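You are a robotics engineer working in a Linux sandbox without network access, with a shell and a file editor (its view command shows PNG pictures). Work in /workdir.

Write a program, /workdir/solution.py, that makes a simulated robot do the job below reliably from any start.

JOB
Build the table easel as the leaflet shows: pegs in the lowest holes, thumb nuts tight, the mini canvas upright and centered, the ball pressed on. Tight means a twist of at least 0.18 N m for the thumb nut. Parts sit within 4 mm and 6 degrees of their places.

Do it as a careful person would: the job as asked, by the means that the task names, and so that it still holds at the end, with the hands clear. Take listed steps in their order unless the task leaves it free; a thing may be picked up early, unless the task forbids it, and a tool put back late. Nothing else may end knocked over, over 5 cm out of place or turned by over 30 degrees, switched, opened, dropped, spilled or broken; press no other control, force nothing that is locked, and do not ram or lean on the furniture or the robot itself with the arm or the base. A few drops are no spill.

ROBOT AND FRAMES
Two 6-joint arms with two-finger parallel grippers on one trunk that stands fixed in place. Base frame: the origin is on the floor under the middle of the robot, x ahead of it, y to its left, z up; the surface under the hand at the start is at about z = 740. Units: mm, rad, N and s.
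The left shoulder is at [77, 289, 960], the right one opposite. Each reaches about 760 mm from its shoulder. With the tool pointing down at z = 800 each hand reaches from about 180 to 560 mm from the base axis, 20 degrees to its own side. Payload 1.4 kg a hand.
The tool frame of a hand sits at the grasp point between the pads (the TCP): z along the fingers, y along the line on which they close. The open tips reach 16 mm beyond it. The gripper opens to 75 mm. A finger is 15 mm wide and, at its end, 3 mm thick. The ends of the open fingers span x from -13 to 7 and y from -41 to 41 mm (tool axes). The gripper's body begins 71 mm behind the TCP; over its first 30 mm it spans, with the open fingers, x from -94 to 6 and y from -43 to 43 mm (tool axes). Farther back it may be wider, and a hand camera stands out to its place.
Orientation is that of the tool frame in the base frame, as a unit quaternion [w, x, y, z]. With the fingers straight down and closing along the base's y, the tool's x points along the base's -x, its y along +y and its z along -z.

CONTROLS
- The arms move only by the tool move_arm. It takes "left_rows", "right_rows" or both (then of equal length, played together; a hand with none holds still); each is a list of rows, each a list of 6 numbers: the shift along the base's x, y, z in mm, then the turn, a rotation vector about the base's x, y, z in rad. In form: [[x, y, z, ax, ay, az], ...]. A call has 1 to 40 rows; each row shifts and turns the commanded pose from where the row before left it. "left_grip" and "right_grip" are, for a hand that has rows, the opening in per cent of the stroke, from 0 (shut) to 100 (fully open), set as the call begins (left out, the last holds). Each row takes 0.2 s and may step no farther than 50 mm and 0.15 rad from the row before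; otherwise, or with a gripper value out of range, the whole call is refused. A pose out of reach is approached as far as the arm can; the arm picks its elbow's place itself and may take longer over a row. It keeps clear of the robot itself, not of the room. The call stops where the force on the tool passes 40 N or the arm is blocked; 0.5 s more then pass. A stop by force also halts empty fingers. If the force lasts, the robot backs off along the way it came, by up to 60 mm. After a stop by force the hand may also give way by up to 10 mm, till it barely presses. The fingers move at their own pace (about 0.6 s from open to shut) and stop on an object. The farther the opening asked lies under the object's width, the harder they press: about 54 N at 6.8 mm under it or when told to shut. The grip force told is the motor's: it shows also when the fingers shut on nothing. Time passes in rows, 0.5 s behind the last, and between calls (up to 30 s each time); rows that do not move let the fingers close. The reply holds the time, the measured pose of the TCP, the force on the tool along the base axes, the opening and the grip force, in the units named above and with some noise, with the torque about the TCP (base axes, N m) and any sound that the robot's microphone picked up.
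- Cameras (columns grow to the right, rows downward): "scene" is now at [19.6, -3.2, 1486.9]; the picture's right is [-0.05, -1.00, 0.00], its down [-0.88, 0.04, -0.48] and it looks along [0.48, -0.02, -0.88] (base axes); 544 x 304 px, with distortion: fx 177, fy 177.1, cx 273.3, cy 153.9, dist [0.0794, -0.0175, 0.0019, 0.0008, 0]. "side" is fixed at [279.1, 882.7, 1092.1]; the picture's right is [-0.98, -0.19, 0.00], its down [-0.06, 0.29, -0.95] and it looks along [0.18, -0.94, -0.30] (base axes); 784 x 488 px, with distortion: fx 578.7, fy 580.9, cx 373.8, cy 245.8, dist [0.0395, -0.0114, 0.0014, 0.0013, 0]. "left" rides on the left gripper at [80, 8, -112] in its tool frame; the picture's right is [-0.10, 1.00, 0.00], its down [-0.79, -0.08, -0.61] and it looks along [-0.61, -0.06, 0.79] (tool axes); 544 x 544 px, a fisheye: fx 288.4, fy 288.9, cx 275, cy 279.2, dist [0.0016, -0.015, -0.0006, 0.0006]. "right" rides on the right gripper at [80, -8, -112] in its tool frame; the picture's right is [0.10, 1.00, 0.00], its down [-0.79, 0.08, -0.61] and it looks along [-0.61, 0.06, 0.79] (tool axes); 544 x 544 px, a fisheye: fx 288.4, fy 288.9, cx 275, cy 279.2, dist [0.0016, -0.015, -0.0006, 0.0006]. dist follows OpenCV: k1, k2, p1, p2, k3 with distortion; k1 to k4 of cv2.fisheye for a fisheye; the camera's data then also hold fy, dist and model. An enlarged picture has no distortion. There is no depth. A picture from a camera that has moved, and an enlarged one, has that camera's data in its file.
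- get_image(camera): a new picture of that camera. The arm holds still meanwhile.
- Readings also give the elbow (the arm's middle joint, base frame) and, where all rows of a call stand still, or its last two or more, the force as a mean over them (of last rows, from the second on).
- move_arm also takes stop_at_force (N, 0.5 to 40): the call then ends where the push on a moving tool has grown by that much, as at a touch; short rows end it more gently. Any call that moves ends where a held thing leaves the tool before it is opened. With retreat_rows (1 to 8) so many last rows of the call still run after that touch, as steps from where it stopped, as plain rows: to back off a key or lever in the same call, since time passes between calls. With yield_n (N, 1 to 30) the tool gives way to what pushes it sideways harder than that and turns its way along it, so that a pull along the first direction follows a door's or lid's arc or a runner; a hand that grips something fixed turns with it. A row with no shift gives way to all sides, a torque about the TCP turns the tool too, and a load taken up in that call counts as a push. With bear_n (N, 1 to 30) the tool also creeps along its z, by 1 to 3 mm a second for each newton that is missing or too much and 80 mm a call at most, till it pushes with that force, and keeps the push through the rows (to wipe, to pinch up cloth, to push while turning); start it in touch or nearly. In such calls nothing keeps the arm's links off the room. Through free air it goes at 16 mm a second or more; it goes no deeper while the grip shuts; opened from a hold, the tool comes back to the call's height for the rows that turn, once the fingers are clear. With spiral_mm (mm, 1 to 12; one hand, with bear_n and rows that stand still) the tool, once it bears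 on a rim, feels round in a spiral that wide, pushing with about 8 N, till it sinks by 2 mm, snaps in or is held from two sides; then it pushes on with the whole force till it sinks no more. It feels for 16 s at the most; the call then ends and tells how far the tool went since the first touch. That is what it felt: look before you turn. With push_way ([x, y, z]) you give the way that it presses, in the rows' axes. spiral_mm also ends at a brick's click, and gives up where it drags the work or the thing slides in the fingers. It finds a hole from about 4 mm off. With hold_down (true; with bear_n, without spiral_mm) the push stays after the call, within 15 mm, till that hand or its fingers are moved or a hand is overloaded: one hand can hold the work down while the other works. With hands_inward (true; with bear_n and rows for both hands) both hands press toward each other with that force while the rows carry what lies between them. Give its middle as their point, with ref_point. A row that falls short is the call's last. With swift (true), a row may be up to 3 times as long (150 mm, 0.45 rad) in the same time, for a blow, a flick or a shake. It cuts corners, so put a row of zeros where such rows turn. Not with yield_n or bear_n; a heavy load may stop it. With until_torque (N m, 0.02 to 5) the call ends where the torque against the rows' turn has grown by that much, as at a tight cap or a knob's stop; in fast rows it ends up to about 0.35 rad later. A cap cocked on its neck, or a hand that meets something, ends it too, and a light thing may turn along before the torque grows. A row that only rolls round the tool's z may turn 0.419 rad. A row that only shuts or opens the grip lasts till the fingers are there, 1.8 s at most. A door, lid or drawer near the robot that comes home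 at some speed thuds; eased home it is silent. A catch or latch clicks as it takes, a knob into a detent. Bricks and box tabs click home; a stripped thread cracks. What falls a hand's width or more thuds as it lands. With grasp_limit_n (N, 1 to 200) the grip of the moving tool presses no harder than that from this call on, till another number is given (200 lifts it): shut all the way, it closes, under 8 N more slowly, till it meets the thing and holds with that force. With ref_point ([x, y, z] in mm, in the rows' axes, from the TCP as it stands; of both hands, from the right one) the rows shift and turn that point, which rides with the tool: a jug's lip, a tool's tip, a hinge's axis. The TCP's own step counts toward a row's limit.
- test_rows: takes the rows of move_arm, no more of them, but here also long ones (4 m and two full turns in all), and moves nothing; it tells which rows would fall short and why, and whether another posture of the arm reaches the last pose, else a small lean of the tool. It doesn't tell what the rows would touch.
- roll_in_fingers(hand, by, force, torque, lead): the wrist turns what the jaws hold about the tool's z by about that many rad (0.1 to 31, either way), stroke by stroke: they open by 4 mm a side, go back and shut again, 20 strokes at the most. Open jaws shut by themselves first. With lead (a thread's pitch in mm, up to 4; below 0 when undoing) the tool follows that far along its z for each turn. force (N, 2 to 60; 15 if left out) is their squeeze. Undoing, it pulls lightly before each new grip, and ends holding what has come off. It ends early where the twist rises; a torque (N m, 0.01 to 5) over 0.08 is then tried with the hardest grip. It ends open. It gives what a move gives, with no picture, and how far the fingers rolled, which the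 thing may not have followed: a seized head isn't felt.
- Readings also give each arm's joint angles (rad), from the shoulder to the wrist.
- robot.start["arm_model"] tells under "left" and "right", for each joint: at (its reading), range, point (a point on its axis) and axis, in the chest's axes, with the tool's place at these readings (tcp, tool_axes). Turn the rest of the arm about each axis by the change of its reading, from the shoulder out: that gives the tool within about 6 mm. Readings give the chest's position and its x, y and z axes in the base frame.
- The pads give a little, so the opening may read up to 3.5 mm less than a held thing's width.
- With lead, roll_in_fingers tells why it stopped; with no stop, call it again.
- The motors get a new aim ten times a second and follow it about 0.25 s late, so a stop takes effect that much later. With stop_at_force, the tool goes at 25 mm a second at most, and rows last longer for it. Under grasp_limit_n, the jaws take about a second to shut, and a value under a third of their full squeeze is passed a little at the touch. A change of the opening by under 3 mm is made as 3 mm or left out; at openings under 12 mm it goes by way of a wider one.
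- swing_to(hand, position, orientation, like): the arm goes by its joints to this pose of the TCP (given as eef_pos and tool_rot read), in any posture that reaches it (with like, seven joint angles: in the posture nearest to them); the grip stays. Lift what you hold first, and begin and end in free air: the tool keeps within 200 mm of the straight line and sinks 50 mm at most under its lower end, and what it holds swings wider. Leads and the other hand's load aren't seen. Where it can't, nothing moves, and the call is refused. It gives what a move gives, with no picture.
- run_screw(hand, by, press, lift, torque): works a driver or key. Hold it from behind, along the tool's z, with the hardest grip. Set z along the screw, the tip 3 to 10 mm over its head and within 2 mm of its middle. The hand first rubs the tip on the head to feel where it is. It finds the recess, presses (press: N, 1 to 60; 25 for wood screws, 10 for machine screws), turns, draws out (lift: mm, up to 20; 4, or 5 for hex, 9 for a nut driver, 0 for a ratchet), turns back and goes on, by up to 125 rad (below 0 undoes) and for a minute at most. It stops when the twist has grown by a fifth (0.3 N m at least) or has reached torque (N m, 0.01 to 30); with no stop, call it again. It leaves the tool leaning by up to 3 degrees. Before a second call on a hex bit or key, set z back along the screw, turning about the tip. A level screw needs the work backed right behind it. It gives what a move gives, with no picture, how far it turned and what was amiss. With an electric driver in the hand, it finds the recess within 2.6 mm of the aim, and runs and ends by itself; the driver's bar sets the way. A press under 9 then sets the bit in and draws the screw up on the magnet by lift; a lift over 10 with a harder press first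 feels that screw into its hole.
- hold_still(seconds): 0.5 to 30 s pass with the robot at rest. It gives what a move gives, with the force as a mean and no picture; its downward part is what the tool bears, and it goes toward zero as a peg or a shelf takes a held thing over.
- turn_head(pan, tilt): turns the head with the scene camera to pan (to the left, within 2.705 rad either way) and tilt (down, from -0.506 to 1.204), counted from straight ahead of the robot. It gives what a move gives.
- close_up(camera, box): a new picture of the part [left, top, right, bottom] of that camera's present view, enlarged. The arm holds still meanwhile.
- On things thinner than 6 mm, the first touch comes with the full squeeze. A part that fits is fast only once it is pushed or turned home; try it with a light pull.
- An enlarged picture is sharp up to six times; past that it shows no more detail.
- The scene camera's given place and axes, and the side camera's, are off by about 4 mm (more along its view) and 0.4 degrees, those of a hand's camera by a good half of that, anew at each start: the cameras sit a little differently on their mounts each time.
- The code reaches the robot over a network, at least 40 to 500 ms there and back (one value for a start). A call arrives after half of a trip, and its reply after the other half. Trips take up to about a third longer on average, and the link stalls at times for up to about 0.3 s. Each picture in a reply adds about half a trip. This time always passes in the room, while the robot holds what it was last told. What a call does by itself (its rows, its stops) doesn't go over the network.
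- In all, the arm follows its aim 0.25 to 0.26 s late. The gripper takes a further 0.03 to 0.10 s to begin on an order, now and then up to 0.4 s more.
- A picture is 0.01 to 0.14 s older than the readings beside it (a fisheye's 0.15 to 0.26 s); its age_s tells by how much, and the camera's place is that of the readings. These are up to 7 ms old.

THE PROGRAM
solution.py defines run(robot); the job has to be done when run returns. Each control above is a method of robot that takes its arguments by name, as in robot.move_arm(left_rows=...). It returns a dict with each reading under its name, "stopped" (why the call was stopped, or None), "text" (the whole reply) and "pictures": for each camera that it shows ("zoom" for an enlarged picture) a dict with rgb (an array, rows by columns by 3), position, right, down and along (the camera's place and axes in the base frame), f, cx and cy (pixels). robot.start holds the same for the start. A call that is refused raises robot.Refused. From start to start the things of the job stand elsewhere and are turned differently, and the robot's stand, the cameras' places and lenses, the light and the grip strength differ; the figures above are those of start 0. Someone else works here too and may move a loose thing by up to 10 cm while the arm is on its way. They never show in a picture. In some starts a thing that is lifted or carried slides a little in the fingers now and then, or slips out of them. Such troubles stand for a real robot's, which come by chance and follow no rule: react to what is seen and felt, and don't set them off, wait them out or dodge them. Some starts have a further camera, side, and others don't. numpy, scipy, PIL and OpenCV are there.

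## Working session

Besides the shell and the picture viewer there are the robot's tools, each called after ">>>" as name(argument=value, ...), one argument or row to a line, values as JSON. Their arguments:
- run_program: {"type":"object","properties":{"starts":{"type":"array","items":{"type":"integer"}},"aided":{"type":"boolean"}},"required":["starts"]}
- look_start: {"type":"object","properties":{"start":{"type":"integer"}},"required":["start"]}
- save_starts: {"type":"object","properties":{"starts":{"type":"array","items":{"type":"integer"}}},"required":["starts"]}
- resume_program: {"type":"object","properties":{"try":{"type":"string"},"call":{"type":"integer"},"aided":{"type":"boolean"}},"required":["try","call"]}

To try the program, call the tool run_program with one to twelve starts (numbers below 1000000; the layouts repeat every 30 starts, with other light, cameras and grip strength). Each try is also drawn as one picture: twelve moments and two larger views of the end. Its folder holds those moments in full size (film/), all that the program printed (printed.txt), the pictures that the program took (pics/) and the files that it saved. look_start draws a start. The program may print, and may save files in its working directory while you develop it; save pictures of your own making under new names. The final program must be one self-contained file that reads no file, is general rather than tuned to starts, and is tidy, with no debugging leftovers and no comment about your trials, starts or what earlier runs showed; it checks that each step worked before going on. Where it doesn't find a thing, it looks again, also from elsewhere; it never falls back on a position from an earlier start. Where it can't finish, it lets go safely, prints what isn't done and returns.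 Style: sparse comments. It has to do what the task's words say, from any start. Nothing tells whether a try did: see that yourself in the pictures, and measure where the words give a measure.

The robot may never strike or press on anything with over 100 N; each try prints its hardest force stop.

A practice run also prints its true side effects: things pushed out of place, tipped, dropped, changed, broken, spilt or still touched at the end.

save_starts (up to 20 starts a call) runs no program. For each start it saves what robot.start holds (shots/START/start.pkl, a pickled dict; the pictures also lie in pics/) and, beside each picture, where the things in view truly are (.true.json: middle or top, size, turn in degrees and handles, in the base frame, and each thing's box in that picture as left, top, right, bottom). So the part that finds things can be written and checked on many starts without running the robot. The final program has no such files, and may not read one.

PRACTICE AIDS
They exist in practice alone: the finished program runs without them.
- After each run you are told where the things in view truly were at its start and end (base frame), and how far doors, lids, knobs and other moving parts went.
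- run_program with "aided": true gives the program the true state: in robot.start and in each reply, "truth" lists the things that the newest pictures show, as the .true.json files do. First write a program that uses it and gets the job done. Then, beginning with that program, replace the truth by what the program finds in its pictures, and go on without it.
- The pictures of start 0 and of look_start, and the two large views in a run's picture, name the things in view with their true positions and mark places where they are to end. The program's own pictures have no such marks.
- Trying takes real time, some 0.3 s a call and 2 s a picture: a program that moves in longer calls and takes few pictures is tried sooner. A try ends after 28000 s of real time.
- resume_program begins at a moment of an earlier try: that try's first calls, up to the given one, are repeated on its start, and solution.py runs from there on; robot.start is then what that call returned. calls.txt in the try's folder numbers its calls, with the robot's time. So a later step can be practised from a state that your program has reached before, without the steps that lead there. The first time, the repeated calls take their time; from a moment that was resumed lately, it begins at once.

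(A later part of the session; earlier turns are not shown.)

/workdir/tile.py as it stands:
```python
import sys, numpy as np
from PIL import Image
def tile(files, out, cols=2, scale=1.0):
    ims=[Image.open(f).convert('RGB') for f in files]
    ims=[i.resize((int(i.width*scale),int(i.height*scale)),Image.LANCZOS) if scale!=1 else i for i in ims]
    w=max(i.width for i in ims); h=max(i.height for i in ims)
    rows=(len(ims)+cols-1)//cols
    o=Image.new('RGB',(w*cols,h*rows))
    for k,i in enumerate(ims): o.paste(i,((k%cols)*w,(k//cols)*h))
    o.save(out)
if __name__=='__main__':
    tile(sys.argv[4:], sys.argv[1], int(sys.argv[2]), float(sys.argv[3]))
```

```bash
cd /workdir && cat src/l_mate.py
```

```text
# ---------------------------------------------------------------- putting parts together

RIVALS = (0, 3, 6, 9, 12)
SMALL = ("peg", "nut", "clamp", "ball")


class Fitter(Handler):
    def __init__(self, robot):
        super().__init__(robot)
        self.seated, self.fastened, self.steady = {}, set(), set()
        self.eye = self.site = self.at_seat = None

    def beam(self):
        return self.base().world() @ BEAM

    def guide(self, seat):
        """The beam's frame as the parts that carry this seat hand it on."""
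        def via(kind, side=0):
            host = next(s for s in self.seated if s.kind == kind and s.side == side)
            return self.seated[host].world() @ inv(host.poses[0])

        beam = self.beam()
        if seat.kind == "peg":
            return via("upright", seat.side)
        if seat.kind == "nut":
            T = via("upright", seat.side)
            to_hole = apply(inv(T) @ via("rail"), seat.lead) - seat.lead
            return T @ shift(*to_hole - np.clip(to_hole, -0.6, 0.6) * (1, 1, 0))
        if seat.kind in ("ledge", "rail"):
            z = seat.lead[2] + seat.mouths[0]
            a, b = (apply(via("upright", i), (x, 0, z)) for i, x in enumerate((-SOCKET_X, SOCKET_X)))
            up, splay = unit((a + b) / 2 - beam[:3, 3]), norm(b - a) / 2 - SOCKET_X
            return frame((a + b) / 2 - z * up, up, np.cross(up, b - a)) @ shift(np.sign(seat.lead[0]) * splay)
        if seat.kind == "mast":
            return frame(beam[:3, 3], apply(via("rail"), (0, 0, 135)) - beam[:3, 3], beam[:3, 1])
        if seat.kind == "canvas":
            return beam @ shift(*(apply(inv(beam) @ via("ledge"), seat.lead) - seat.lead) * (0.5, 1, 1))
        return beam if seat.kind == "upright" else via("mast")

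    def way_out(self, seat):
        return self.guide(seat)[:3, :3] @ seat.out

    def tool_at(self, arm, seat, P, height, aside=np.zeros(3)):
        return self.guide(seat) @ moved(P, seat.out * height + aside) @ inv(arm.held.local())

    def offset(self, thing, seat, P):
        """How far the part's leading point is from its seat, and the part's turn, in the beam's axes."""
        now = inv(self.guide(seat)) @ thing.world() @ inv(P)
        return np.r_[apply(now, seat.lead) - seat.lead, rotvec(now[:3, :3])]

    def height(self, seat):
        return self.offset(self.seated[seat], seat, seat.poses[0])[:3] @ seat.out

    def settle(self, seat, height=None):
        """Hangs a seated part on the base with the play of its joint; a given height is only a guess."""
        thing, base, P = self.seated[seat], self.base(), seat.poses[0]
        play, seen = np.array(seat.play, float), inv(base.world()) @ thing.world()
        if height is not None:
            play[2] = 3
        thing.put(inv(base.world()) @ self.guide(seat) @ moved(P, seat.out * (height or 0)), base)
        thing.loosen(play, apply(inv(P), seat.lead)).start_at(seen)
        thing.x[2] *= height is None

    def find_vantage(self, eye, space, spot, line_of_sight, groups, screens, limbs, span):
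        """Brings a hand's camera to where it sees each group of parts around a spot, across a line of sight."""
        q = self.viewpoints(eye, spot, 4000, 190, 330, 0.5)
        if not len(q):
            return False
        C = eye.links(q)[2] @ eye.lens.T
        rays = spot - C[:, :3, 3]
        far = norm(rays, axis=1)
        merit = norm(np.cross(rays, line_of_sight), axis=1) / far - far / 600 - 0.05 * np.abs(q - eye.q).max(1)
        order = np.argsort(-merit)[:400]
        order = order[space.gaps(q[order]) > 28][:60]
        marks = [np.vstack([apply(T, CLOUDS[kind]) for kind, T in group]) for group in groups]
        marks = [m[np.argsort(np.maximum(norm(m - spot, axis=1), 2 * span * self.rng.uniform(size=len(m))))[:50]]
                 for m in marks]
        for i in order:
            own_fingers = Node(C[i] @ inv(eye.lens.T), shape=eye.fingers.shape)
            shares = [seen_share(C[i], m, screens + [own_fingers], limbs) for m in marks]
            merit[i] += 4 * min(0.4, *shares) + sum(shares) / 2
        for i in sorted(order, key=lambda i: -merit[i])[:4]:
            corners = self.space(eye).route(q[i], 22, 150)
            if corners:
                eye.follow(corners)
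                log("eye", len(q), len(order), round(merit[i], 2), round(far[i]), rays[i] / far[i], line_of_sight)
                return True
        return False

    def easel(self):
        return [self.base(), *self.seated.values()]

    def post_eye(self, arm, seat, P, height):
        """Lets the other hand's camera watch the joint from aside."""
        eye, thing = self.other(arm), arm.held
        spot = apply(self.guide(seat), seat.lead + seat.out * height)
        tools = np.array([self.tool_at(arm, seat, P, h) for h in np.linspace(0, seat.travel + 20, 4)])
        at_work = self.tool_at(arm, seat, P, height + 4)
        stand_ins = [Node(T @ thing.local(), shape=thing.shape) for T in (*tools, at_work)]
        others = [t for t in self.things if t is not thing]
        space = Space(eye, arm, others + stand_ins + self.fixtures, eye.gap, other_q=arm.joints(tools)[0])
        groups = [[(thing.kind, stand_ins[-1].T)], [(t.kind, t.world()) for t in self.easel()]]
        screens = others + stand_ins[-1:] + [Node(at_work, shape=s) for s in (arm.fingers.shape, HAND_BODY)]
        limbs = limb_balls(arm, *arm.links(arm.joints(at_work[None])[0])[:2])[0]
        line_of_sight = unit(spot - (at_work @ arm.lens.T)[:3, 3])
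        found = self.find_vantage(eye, space, spot, line_of_sight, groups, screens, limbs, seat.span)
        self.eye = eye if found else None

    def dismiss_eye(self):
        if self.eye:
            self.park(self.eye)
        self.eye = None

    def watch(self, arm, seat, thing, height, reach, rivals=(), support=0.45):
        """Measures the part against the easel with the hands' cameras; rivals are other heights that it may be at."""
        def refit(guess):
            self.settle(seat, guess)
            return self.fit(views, targets, 3, 2)

        spot, arms = apply(self.guide(seat), seat.lead + seat.out * height), [a for a in (arm, self.eye) if a]
        wanted = np.r_[spot + max(62, seat.span + 5) * OCTAHEDRON, middle(thing) + max(20, seat.span) * OCTAHEDRON]
        details = [spot + x * self.beam()[:3, 0] + 45 * OCTAHEDRON for x in seat.details]
        views, base = [a.snap(points) for a in arms for points in (wanted, *details)], self.base()
        before = [(t, t.local()) for t in (thing, *self.easel())]
        base.put(base.local(), play=lying_play(base.local(), reach / 3, reach / 6))
        for s, t in self.seated.items():
            if s in self.steady:
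                t.loosen()
            else:
                self.settle(s, self.height(s) if t is thing else None)
        if thing is arm.held:
            self.hold(arm, thing.local(), reach / 6, reach / 2 if seat.kind == "canvas" and self.eye else 0)
        targets = list(dict.fromkeys([thing, *self.easel()]))
        fit = self.fit(views, targets, reach)
        if rivals:
            guesses = [self.height(seat)] + [h for h in rivals if abs(h - self.height(seat)) > 2]
            likeness = [refit(h).likeness(thing) + 0.04 * (h == guesses[0]) for h in guesses]
            log("   rivals", np.array(guesses), np.array(likeness))
            fit = refit(guesses[np.argmax(likeness)])
        good = fit.quality(thing) > 0.4 and max(fit.quality(t) for t in targets if t is not thing) > 0.5
        good = good and fit.support(thing) > support
        log("   watch", seat.kind, round(fit.support(thing), 2), [(t.kind, round(float(fit.quality(t)), 2)) for t in targets], [a.tool.play @ a.tool.x / MM_DEG for a in arms])
        show(fit, views)
        if good:
            for t in targets:
                if t.x.size:
                    fit.keep(t)
            for a in arms:
                a.learn(fit, False)
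            return fit.quality(thing)
        for node in fit.nodes:
            node.x[:] = 0
        for t, T in before:
            t.put(T, t.parent)
        return 0.0

    def sight(self, arm, seat, P, height, reach=5.0, aside=0):
        """How far the held part is beside its way in, and how far out from its seat."""
        if not holds(arm):
            raise Trouble(f"the {seat.kind} has slipped")
        watch = partial(self.watch, arm, seat, arm.held, height)
        if not (watch(reach) or watch(3 * reach, support=0)):
            raise Trouble(f"the {seat.kind} can't be made out at the easel")
        d = self.offset(arm.held, seat, P)
        log(" sight", d / MM_DEG, "at", height, arm.force)
        out = d[:3] @ seat.out
        swing = SOCKET_X * abs(d[5]) if seat.kind == "ledge" else 0
        return norm(d[:3] - out * seat.out - aside) + swing, out

    def stir(self, arm, seat, P, height, aside, radius):
        """Circles the hand while it presses the part toward that height."""
        u, v = np.eye(3)[seat.out == 0]
        spiral = [math.sin(a / 4) * (math.cos(a) * u + math.sin(a) * v) for a in np.linspace(0, 4 * math.pi, 23)]
        arm.trace([self.tool_at(arm, seat, P, height, aside + radius * p) for p in spiral], trust=0)

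    def stages(self, arm, seat, P):
        """The leading points that go in one after the other; the rail comes tilted and meets one stud at a time."""
        def tilted(x, angle):
            end = copy.copy(seat)
            end.lead, end.side, end.details = seat.lead + x * EX, int(x > 0), (0,)
            return end, shift(*end.lead) @ turn(EY, angle) @ shift(*-end.lead) @ P

        if seat.kind != "rail":
            return [(seat, P)]
        ways = [[tilted(x, k * 5 * DEG) for x in (k * SOCKET_X, -k * SOCKET_X)] for k in (-1, 1)]
        return max(ways, key=lambda way: arm.joints(self.tool_at(arm, *way[0], seat.travel))[1])

    def size_up(self, arm, seat, P):
        """Holds the rail aside, so that the camera above it sees the studs; they stay so till they are touched."""
        runs = np.array([[self.tool_at(arm, seat, P, seat.travel + 17, y * s * EY) for s in (0, 0.5, 1)]
                         for y in (-55, 55)])
        q, room = arm.joints(runs)
        clear = np.minimum(200 * room, self.space(arm).gaps(q.reshape(-1, 6)).reshape(room.shape))[:, 1:].min(1)
        log("SIZE UP", clear)
        if clear.max() > 6:
            arm.slide(runs[clear.argmax(), 2])
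            self.sight(arm, seat, P, seat.mouths[0])
            self.steady = set(self.seated)
            arm.slide(runs[0, 0])

    def enter(self, arm, seat, P, mouth, aside):
        """Lines the leading point up just before a mouth, moves on, and tells whether it went in."""
        arm.slide(self.tool_at(arm, seat, P, mouth + 4.5, aside), 5, 1, trust=0.6, stop_at_force=22)
        for height in (3, 2.2, 1.5):
            if self.sight(arm, seat, P, mouth, 5, aside)[0] < seat.capture * (1.2 - height / 5):
                break
            arm.slide(self.tool_at(arm, seat, P, mouth + height, aside), 5, 1, trust=0.6)
        self.steady.discard(SEATS[seat.side])
        arm.slide(self.tool_at(arm, seat, P, mouth - 4, aside), 3, 1, trust=0.5, pushing=self.way_out(seat))
        if self.sight(arm, seat, P, mouth, 7)[1] < mouth - 2:
            return True
        log("STIR")
        self.stir(arm, seat, P, mouth - 5, aside, seat.capture + 1.5)
        return self.sight(arm, seat, P, mouth, 7)[1] < mouth - 2

    def thread(self, arm, seat, P, mouth):
        """Gets the held part's leading end into a mouth; the run-up takes the slack out of the joints."""
        stages = self.stages(arm, seat, P)
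        for attempt in range(5):
            aside = rot(seat.out * 2.1 * attempt) @ EX * 0.9 * seat.capture * (attempt > 1)
            if seat.kind == "rail":
                self.size_up(arm, seat, P)
            for height in (12, 8):
                arm.slide(self.tool_at(arm, *stages[0], mouth + height, aside), 5, 1, trust=0.6, stop_at_force=22)
                if arm.stopped and self.sight(arm, *stages[0], mouth, 7)[1] > mouth + height + 10:
                    raise Trouble(f"the {seat.kind} sticks on its way")
            entered = all(self.enter(arm, *stage, mouth, aside) for stage in stages)
            self.steady.clear()
            if entered:
                return
            log("MISS")
            if self.offset(arm.held, seat, P)[:3] @ seat.out > mouth + 8:
                break
            arm.slide(self.tool_at(arm, *stages[0], mouth + 17), 5, 0, trust=0)
        raise Trouble(f"the {seat.kind} doesn't go in")

    def send_home(self, arm, seat, P):
        """Pushes the part in by short steps that keep the hand on its line, and stirs it where it jams."""
        way, d = self.way_out(seat), self.offset(arm.held, seat, P)[:3]
        out = d @ seat.out
        aside = (d - out * seat.out) * (seat.play[0] < 0.5)
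        for height in np.linspace(out, -1.5, int(np.clip(out / 5, 0, 5)) + 2)[1:]:
            arm.slide(self.tool_at(arm, seat, P, height, aside), 4, 1, trust=0.6, pushing=way, stop_at_force=22)
            if arm.stopped:
                break
        for beyond in (3, 5, 7):
            if self.sight(arm, seat, P, seat.tell, 7)[1] > HIGHEST[seat.kind] - 0.4:
                log("JAM")
                self.stir(arm, seat, P, -beyond, aside, beyond / 2 + 0.5)
            elif seat.kind == "canvas" and abs(self.offset(arm.held, seat, P)[0]) > 0.9:
                arm.slide(self.tool_at(arm, seat, P, 0), 3, trust=0.6, pushing=way)
            else:
                return

    def find_seated(self, arm, seat, rivals=()):
        thing = self.seated[seat]
        watch = partial(self.watch, arm, seat, thing, seat.tell, rivals=rivals)
        if not (watch(6) or watch(16, support=0)):
            thing.doubted = True
            raise Trouble(f"the {thing.kind} isn't to be seen in its place")
        log(" seated", self.offset(thing, seat, seat.poses[0]) / MM_DEG)

    def inspect(self, seat):
        """Looks at a seated part from aside, with whichever hand gets a good view."""
        thing, spot = self.seated[seat], apply(self.guide(seat), seat.lead + seat.tell * seat.out)
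        groups = [[(thing.kind, thing.world())], [(t.kind, t.world()) for t in self.easel() if t is not thing]]
        for arm in sorted(self.arms, key=lambda a: norm(a.T[:3, 3] - spot)):
            self.park(self.other(arm))
            if self.find_vantage(arm, self.space(arm), spot, self.way_out(seat), groups, self.things, np.zeros((0, 3)),
                                 seat.span):
                if max(self.watch(arm, seat, thing, seat.tell, reach, RIVALS) for reach in (12, 5)) > 0.6:
                    log(" inspected", seat.kind, self.offset(thing, seat, seat.poses[0]) / MM_DEG)
                    return True
        return False

    def release(self, arm, seat, P):
        thing = arm.held
        self.let_go(arm, self.base())
        thing.put(thing.local() @ inv(P) @ seat.poses[0], self.base())
        self.seated[seat] = thing

    def grip_table(self, seat, thing, rough):
        """The part's grips, and for each arm what they cost at the seat, with the pose to seat it in."""
        coming, shut, width, dislike = grips_for(thing, rough)
        first, which = distinct(np.c_[shut.reshape(-1, 16), width])
        for arm in self.arms:
            cost, goals = self.seat_costs(arm, seat, thing, shut[first], width[first], self.beam())
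            yield arm, coming, shut, width, cost[which] + dislike, goals[which]

    def racked(self, thing):
        return thing.kind == "canvas" and norm(thing.world()[:3, 3] - self.of_kind("holder")[0].world()[:3, 3]) < 30

    def direct_plan(self, seat, thing):
        plans = []
        for arm, coming, shut, width, cost, goals in self.grip_table(seat, thing, self.racked(thing)):
            cost = self.pick_costs(arm, thing, coming, opening(coming, shut, width), cost)
            i = cost.argmin()
            plans.append(Plan(cost[i], arm, coming[i], shut[i], width[i], goals[i]))
        return min(plans, key=lambda p: p.cost)

    def staged_plan(self, seat, thing, rest=None, short=np.eye(4)):
        """Moves the part to a spot from which it can be seated, as it lies or to just short of another rest."""
        spots, crowding = self.spots(thing, rest)
        onward = np.full(len(spots), NEVER)
        lying = thing if rest is None else new_thing(thing.kind, rest)
        for arm, coming, _, width, cost, _ in self.grip_table(seat, lying, False):
            g = np.argsort(cost)[:30]
            total = cost[g] + self.reach_cost(arm, self.approach(spots[:, None] @ coming[g]))
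            s = np.argsort(total.min(1))[:120]
            best = g[total[s].argmin(1)]
            bodies = [t for t in self.things if t is not thing] + self.fixtures
            room = self.room_cost(arm, self.approach(spots[s] @ coming[best]), np.minimum(75, width[best] + 15), bodies)
            onward[s] = np.minimum(onward[s], total[s].min(1) + room)
        good = np.argsort(onward + crowding)[:60]
        return self.transfer_plan(thing, spots[good] @ short, (onward + crowding)[good])

    def tumble_plans(self, seat, thing):
        """Plans that lay a fallen part on another side; the hand can't turn quite so far, so it tips the last bit."""
        T = thing.world()
        for axis in np.unique([y for _, y, _, _ in GRIPS[thing.kind] if abs(T[2, :3] @ y) < 0.14], axis=0):
            for k in (-1, 1):
                rest, landing = (on_table(thing.kind, T @ turn(axis, k * a * DEG)) for a in (90, 77.5))
                if apply(rest, thing.shape.centre)[2] < TABLE + 32:
                    yield self.staged_plan(seat, thing, rest, inv(rest) @ landing)

    def loose(self, kind):
        return [t for t in self.of_kind(kind) if t.parent is None]

    def fetch(self, seat):
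        """Takes a part for the seat in a grip that can seat it, laying it elsewhere first if need be."""
        for moves in range(4):
            loose = self.loose(seat.kind)
            if not loose:
                raise Trouble(f"the {seat.kind} can't be found")
            for thing in loose:
                if thing.fallen and thing.kind in SMALL:
                    self.examine(thing)
            plan, thing = min(((self.direct_plan(seat, t), t) for t in loose), key=lambda p: p[0].cost)
            log("DIRECT", seat.kind, plan.arm.hand, round(plan.cost, 2), plan.shut[:3].round(2).tolist())
            if plan.cost > 4 + 3 * moves and not self.racked(thing):
                staged = [(p, t) for t in loose for p in [self.staged_plan(seat, t)] if p]
                tumbling = not staged and plan.cost >= NEVER and seat.kind in SMALL
                if tumbling:
                    staged = [(p, t) for t in loose for p in self.tumble_plans(seat, t) if p]
                first, part = min(staged, key=lambda p: p[0].cost, default=(None, None))
                log("STAGED", tumbling, first and (first.arm.hand, round(first.cost, 2), first.goal[:3, 3]))
                if first and first.cost + 2 + 3 * moves < plan.cost:
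                    self.pick(part, first)
                    self.put_down(first.arm, first.goal)
                    if tumbling:
                        self.mistrust(part)
                    continue
            if plan.cost < NEVER:
                self.pick(thing, plan)
                return plan.arm
            if self.racked(thing):
                break
            if not self.bring_near():
                self.clear_away(thing)
        raise Trouble(f"no grip gets the {seat.kind} to its place")


def seen_share(C, points, bodies, limbs):
    """The share of the points that a camera at C has in plain view."""
    own = apply(inv(C), points)
    depth = norm(own, axis=1)
    rays, balls = own / depth[:, None], apply(inv(C), limbs)
    along = np.clip(rays @ balls.T, 0, depth[:, None])
    hidden = (norm(rays[:, None] * along[..., None] - balls, axis=-1) < LIMB_RADII[:len(limbs)]).any(1)
    return ((first_hit(bodies, C, rays)[0] > depth - 2) & ~hidden & (rays[:, 2] > 0.65)).mean()
```

```bash
cd /workdir && python tile.py tmp/a.png 2 0.62 runs/061_start114/w086.jpg runs/061_start114/w087.jpg runs/061_start114/w089.jpg runs/061_start114/w093.jpg && cat src/f_fit.py
```

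```text
# ---------------------------------------------------------------- fitting shapes to pictures

class Node:
    """A frame hung on a parent. play (6 x k) spans its uncertain shift and turn about `pivot`, in its own axes."""

    def __init__(self, T, parent=None, shape=None, play=None, pivot=None):
        self.T, self.parent, self.shape = np.array(T, float), parent, shape
        self.loosen(play, pivot)

    def loosen(self, play=None, pivot=None):
        play = np.zeros(6) if play is None else np.asarray(play, float)
        if play.ndim == 1:
            play = np.diag(play * MM_DEG)[:, play > 0]
        self.play, self.pivot = play, np.zeros(3) if pivot is None else np.asarray(pivot, float)
        self.x = np.zeros(play.shape[1])
        return self

    def start_at(self, T):
        """Moves the node as near to the local pose T as its play allows."""
        D = inv(self.T) @ T
        d = np.r_[apply(D, self.pivot) - self.pivot, rotvec(D[:3, :3])]
        self.x = np.clip(np.linalg.lstsq(self.play / MM_DEG[:, None], d / MM_DEG, rcond=None)[0], -3, 3)

    def local(self):
        if not self.x.size:
            return self.T
        d = self.play @ self.x
        R = rot(d[3:])
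        return self.T @ pose(d[:3] + self.pivot - R @ self.pivot, R)

    def world(self):
        return self.local() if self.parent is None else self.parent.world() @ self.local()

    def ancestry(self):
        return [self] + ([] if self.parent is None else self.parent.ancestry())

    def put(self, T, parent=None, play=None):
        self.T, self.parent = np.array(T, float), parent
        return self.loosen(play, None if self.shape is None else self.shape.centre)


def first_hit(bodies, C, rays):
    """What rays from the camera C meet first: distance, normal (camera axes) and tint."""
    dist, normal, tint = np.full(len(rays), np.inf), np.zeros((len(rays), 3)), np.full(len(rays), GREY)
    for body in bodies:
        M = inv(body.world()) @ C
        own = rays @ M[:3, :3].T
        to = body.shape.centre - M[:3, 3]
        k = np.flatnonzero(to @ to - np.maximum(own @ to, 0) ** 2 < body.shape.radius ** 2)
        if k.size:
            d, n, t = body.shape.cast(M[:3, 3], own[k])
            closer = d < dist[k]
            k = k[closer]
            dist[k], normal[k], tint[k] = d[closer], n[closer] @ M[:3, :3], t[closer]
    return dist, normal, tint


class Trace:
    """Points on the visible edges of one body in one view, and the picture's edges near each of them."""

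    def __init__(self, view, body, bodies, reach, most=420):
        self.view, self.body, self.hung_on = view, body, body.ancestry() + view.node.ancestry()
        shape, C = body.shape, view.node.world()
        M = inv(C) @ body.world()
        a, b = shape.verts[shape.edges[:, 0]], shape.verts[shape.edges[:, 1]]
        to_eye = inv(M)[:3, 3] - (a + b) / 2
        to_eye /= norm(to_eye, axis=1, keepdims=True)
        facing = np.einsum("ijk,ik->ij", shape.sides, to_eye)
        fronts = (facing > 0).sum(1)
        live = np.where(shape.kinds == SHARP, fronts > 0, fronts == 1)
        e = np.flatnonzero(np.where(shape.kinds == RIM, facing[:, 0] > 0.15, live))
        steps = np.maximum(1, (norm(b[e] - a[e], axis=1) / 0.5).astype(int))
        part = (np.arange(steps.sum()) - np.repeat(np.cumsum(steps) - steps, steps) + 0.5) / np.repeat(steps, steps)
        e, steps = np.repeat(e, steps), np.repeat(steps, steps)
        P = a[e] + (b[e] - a[e]) * part[:, None]
        Pc = apply(M, P)
        uv = view.pixels(Pc)
        along = view.pixels(apply(M, P + (b[e] - a[e]) / steps[:, None])) - uv
        length = norm(along, axis=1)
        ok = (Pc[:, 2] > 0.35 * norm(Pc, axis=1)) & (uv > 4).all(1) & (uv < (view.w - 5, view.h - 5)).all(1)
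        run = np.cumsum(length * ok)
        self.pace = max(2.5, run[-1] / most) if run.size else 2.5
        k = np.flatnonzero(np.diff(np.floor(run / self.pace), prepend=0) > 0)
        e, P, Pc, uv = e[k], P[k], Pc[k], uv[k]
        along = along[k] / length[k, None]
        across = along[:, ::-1] * (-1, 1)

        depth = norm(Pc, axis=1)
        rays = np.vstack([Pc / depth[:, None], view.rays(uv - 1.2 * across), view.rays(uv + 1.2 * across)])
        dist, normal, tint = (v.reshape(3, len(P), *v.shape[1:]) for v in first_hit(bodies, C, rays))
        rim = shape.kinds[e] == RIM
        self.colour = CHROMA[tint[2]] - CHROMA[tint[1]]
        self.shade = (tint[1] == BLACK) * 1.0 - (tint[2] == BLACK)
        inward = view.pixels(apply(M, P + 0.1 * shape.sides[e, 1])) - uv
        self.shade[rim] = -np.sign((inward * across).sum(1))[rim]
        self.colour[rim] = 0
        crease = (normal[1] * normal[2]).sum(1) < 0.85
        step = np.abs(np.minimum(dist[1], 1e4) - np.minimum(dist[2], 1e4)) > 6 + 8 * depth / view.f[0]
        self.worth = np.where(rim | (tint[1] != tint[2]), 1.0, np.where(crease, 0.6, 0.3 * step))
        clear = (dist[0] > depth - 0.8) & (np.minimum(dist[1], dist[2]) > depth - 3 - 10 * depth / view.f[0])
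        k = np.flatnonzero(clear & (self.worth > 0))
        self.edge, self.P, self.uv, self.across = e[k], P[k], uv[k], across[k]
        self.colour, self.shade, self.worth = self.colour[k], self.shade[k], self.worth[k]
        self.scale, self.curved = view.f[0] / depth[k], shape.kinds[e[k]] == ROUND
        self.at, self.score = np.zeros((len(k), 5)), np.zeros((len(k), 5))
        if k.size:
            self._search(along[k], reach)

    def _search(self, along, reach):
        s = np.arange(-2 * int(reach + 4), 2 * int(reach + 4) + 1) * 0.5
        path = self.uv[:, None] + s[None, :, None] * self.across[:, None]
        rgb = sum(cv2.remap(self.view.smooth, (path + t * along[:, None]).astype(np.float32), None, cv2.INTER_LINEAR,
                            borderMode=cv2.BORDER_REPLICATE) for t in (-1.3, 0, 1.3)) / 3
        slope = norm(ndimage.gaussian_filter1d(rgb, 1.5, axis=1, order=1), axis=2)
        total = rgb.sum(2) + 24
        chroma = np.stack([rgb[..., 0] - rgb[..., 2], rgb[..., 0] - rgb[..., 1]], -1) / total[..., None]
        d_light = np.log(np.roll(total, -3, 1) / np.roll(total, 3, 1))
        d_chroma = np.roll(chroma, -4, 1) - np.roll(chroma, 4, 1)
        size = (self.colour ** 2).sum(1)[:, None]
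        match = (d_chroma * self.colour[:, None]).sum(2) / np.maximum(size, 1e-6)
        plain = np.where(self.shade[:, None] == 0, np.abs(d_light) / 0.2, d_light * self.shade[:, None] / 0.3)
        plain = np.clip(plain, 0, 1)
        score = np.where(size > 0.02, np.clip(2.0 * match, 0, 1) * 0.85 + 0.15 * plain * (match > -0.1), 0.8 * plain)
        score = np.maximum(score, 0.75 * plain * self.curved[:, None])
        left, right = np.roll(slope, 1, 1), np.roll(slope, -1, 1)
        peak = (slope > left) & (slope >= right) & (slope > 0.7) & (np.abs(s) <= reach)
        score = score * peak * np.sqrt(slope / ndimage.maximum_filter1d(slope + 1e-6, 9, axis=1))
        best = np.argsort(-score * (1 - 0.3 * np.abs(s) / reach), axis=1)[:, :5]
        fine = s + 0.25 * (left - right) / np.minimum(left - 2 * slope + right, -1e-6)
        self.at, self.score = np.take_along_axis(fine, best, 1), np.take_along_axis(score, best, 1)

    def tally(self, longest=np.inf):
        """How much of the edges, up to some length, was found and how much was expected."""
        ends = self.body.shape.verts[self.body.shape.edges[self.edge]]
        w = self.worth ** 2 * self.pace * (norm(ends[:, 0] - ends[:, 1], axis=1) < longest)
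        return np.array([w @ np.minimum(self.hit / 0.6, 1), w.sum()])

    def offsets(self):
        M = inv(self.view.node.world()) @ self.body.world()
        return ((self.view.pixels(apply(M, self.P)) - self.uv) * self.across).sum(1)


class Fit:
    """Moves the loose nodes until the targets' edges lie on the edges in the views."""

    def __init__(self, views, targets, others=(), reach=6.0, rounds=3):
        bodies = list(targets) + [b for b in others if b not in targets]
        chained = [n for b in list(targets) + [v.node for v in views] for n in b.ancestry()]
        self.nodes = [n for n in dict.fromkeys(chained) if n.x.size]
        self.cuts = np.cumsum([0] + [n.x.size for n in self.nodes])
        self.cov = np.eye(self.cuts[-1])
        for i in range(rounds):
            self.traces = []
            for v in views:
                for b in targets:
                    far = norm(apply(b.world(), b.shape.centre) - v.node.world()[:3, 3])
                    span = float(np.clip(reach * 0.35 ** i * v.f[0] / far, 3, 60))
                    t = Trace(v, b, bodies, span)
                    t.span = span
                    if len(t.P):
                        self.traces.append(t)
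            if self.traces:
                self._solve(i == 0)

    def _put(self, x):
        for n, a, b in zip(self.nodes, self.cuts, self.cuts[1:]):
            n.x = x[a:b].copy()

    def _solve(self, wide):
        def stack(f):
            return np.concatenate([f(t) for t in self.traces])

        x0 = np.concatenate([np.zeros(0)] + [n.x for n in self.nodes])
        at, score, worth = stack(lambda t: t.at), stack(lambda t: t.score), stack(lambda t: t.worth)
        span = stack(lambda t: np.full(len(t.P), t.span))
        floor = stack(lambda t: np.maximum(0.6, 0.14 * t.scale))
        weight = worth * stack(lambda t: np.minimum(1.0, t.pace / t.scale / 3) * 0.5)
        J = np.zeros((len(at), len(x0)))
        for node, first in zip(self.nodes, self.cuts):
            for i in range(node.x.size):
                node.x[i] += 1e-3
                J[:, first + i] = stack(lambda t: t.offsets() * 1e3 if node in t.hung_on else np.zeros(len(t.P)))
                node.x[i] -= 1e-3

        def agreement(d, sigma):
            r = at - (J @ d)[:, None]
            return r, score * np.exp(-0.5 * (r / sigma[:, None]) ** 2)

        def settle(d, spreads):
            H = np.eye(len(x0))
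            for spread in spreads:
                sigma = np.maximum(span * spread, floor)
                r, p = agreement(d, sigma)
                p = p / (p.sum(1, keepdims=True) + 0.15) * (weight / sigma ** 2)[:, None]
                H = (J.T * p.sum(1)) @ J + np.eye(len(x0))
                d = d + np.linalg.solve(H, J.T @ (p * r).sum(1) - x0 - d)
            merit = 2 * weight @ agreement(d, 1.5 * floor)[1].max(1, initial=0) - 0.5 * (x0 + d) @ (x0 + d)
            return merit, d, H

        tries = [settle(np.zeros(len(x0)), np.geomspace(top, 0.02, 14)) for top in (0.6, 0.3, 0.12)]
        if wide and len(x0):
            rng = np.random.default_rng(0)
            seeds = rng.normal(size=(200, len(x0))) * rng.uniform(0.3, 1.5, (200, 1))
            seeds /= np.maximum(1, np.sqrt(((seeds @ J.T / span) ** 2).mean(1)) / 0.6)[:, None]
            rank = [weight @ agreement(d, np.maximum(0.15 * span, floor))[1].max(1) for d in seeds]
            tries += [settle(seeds[i], np.geomspace(0.2, 0.02, 12)) for i in np.argsort(rank)[-8:]]
        _, d, H = max(tries, key=lambda t: t[0])
        self._put(x0 + d)
        self.cov = np.linalg.inv(H)
        hit, i = agreement(d, 1.8 * floor)[1].max(1, initial=0), 0
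        for t in self.traces:
            t.hit, i = hit[i:i + len(t.P)], i + len(t.P)

    def tally(self, body, longest=np.inf):
        return sum((t.tally(longest) for t in self.traces if t.body is body), np.zeros(2))

    def quality(self, body, longest=np.inf):
        found, expected = self.tally(body, longest)
        return found / (expected + 8)

    def support(self, body):
        """The share of a body's edges that were found in the view that agrees least."""
        return min((np.divide(*t.tally() + 15) for t in self.traces if t.body is body), default=0)

    def likeness(self, body):
        """A quality that gives holes and ends more say, to tell a part from its mirror image."""
        return self.quality(body) + 0.5 * self.quality(body, 26)

    def own_cov(self, node):
        a = self.cuts[self.nodes.index(node)]
        return self.cov[a:a + node.x.size, a:a + node.x.size]

    def keep(self, node):
        """Makes the fitted pose, and what is left of its uncertainty, the node's new starting point."""
        play = node.play @ np.linalg.cholesky(self.own_cov(node))
        node.T = node.local()
        node.loosen(play, node.pivot)
```

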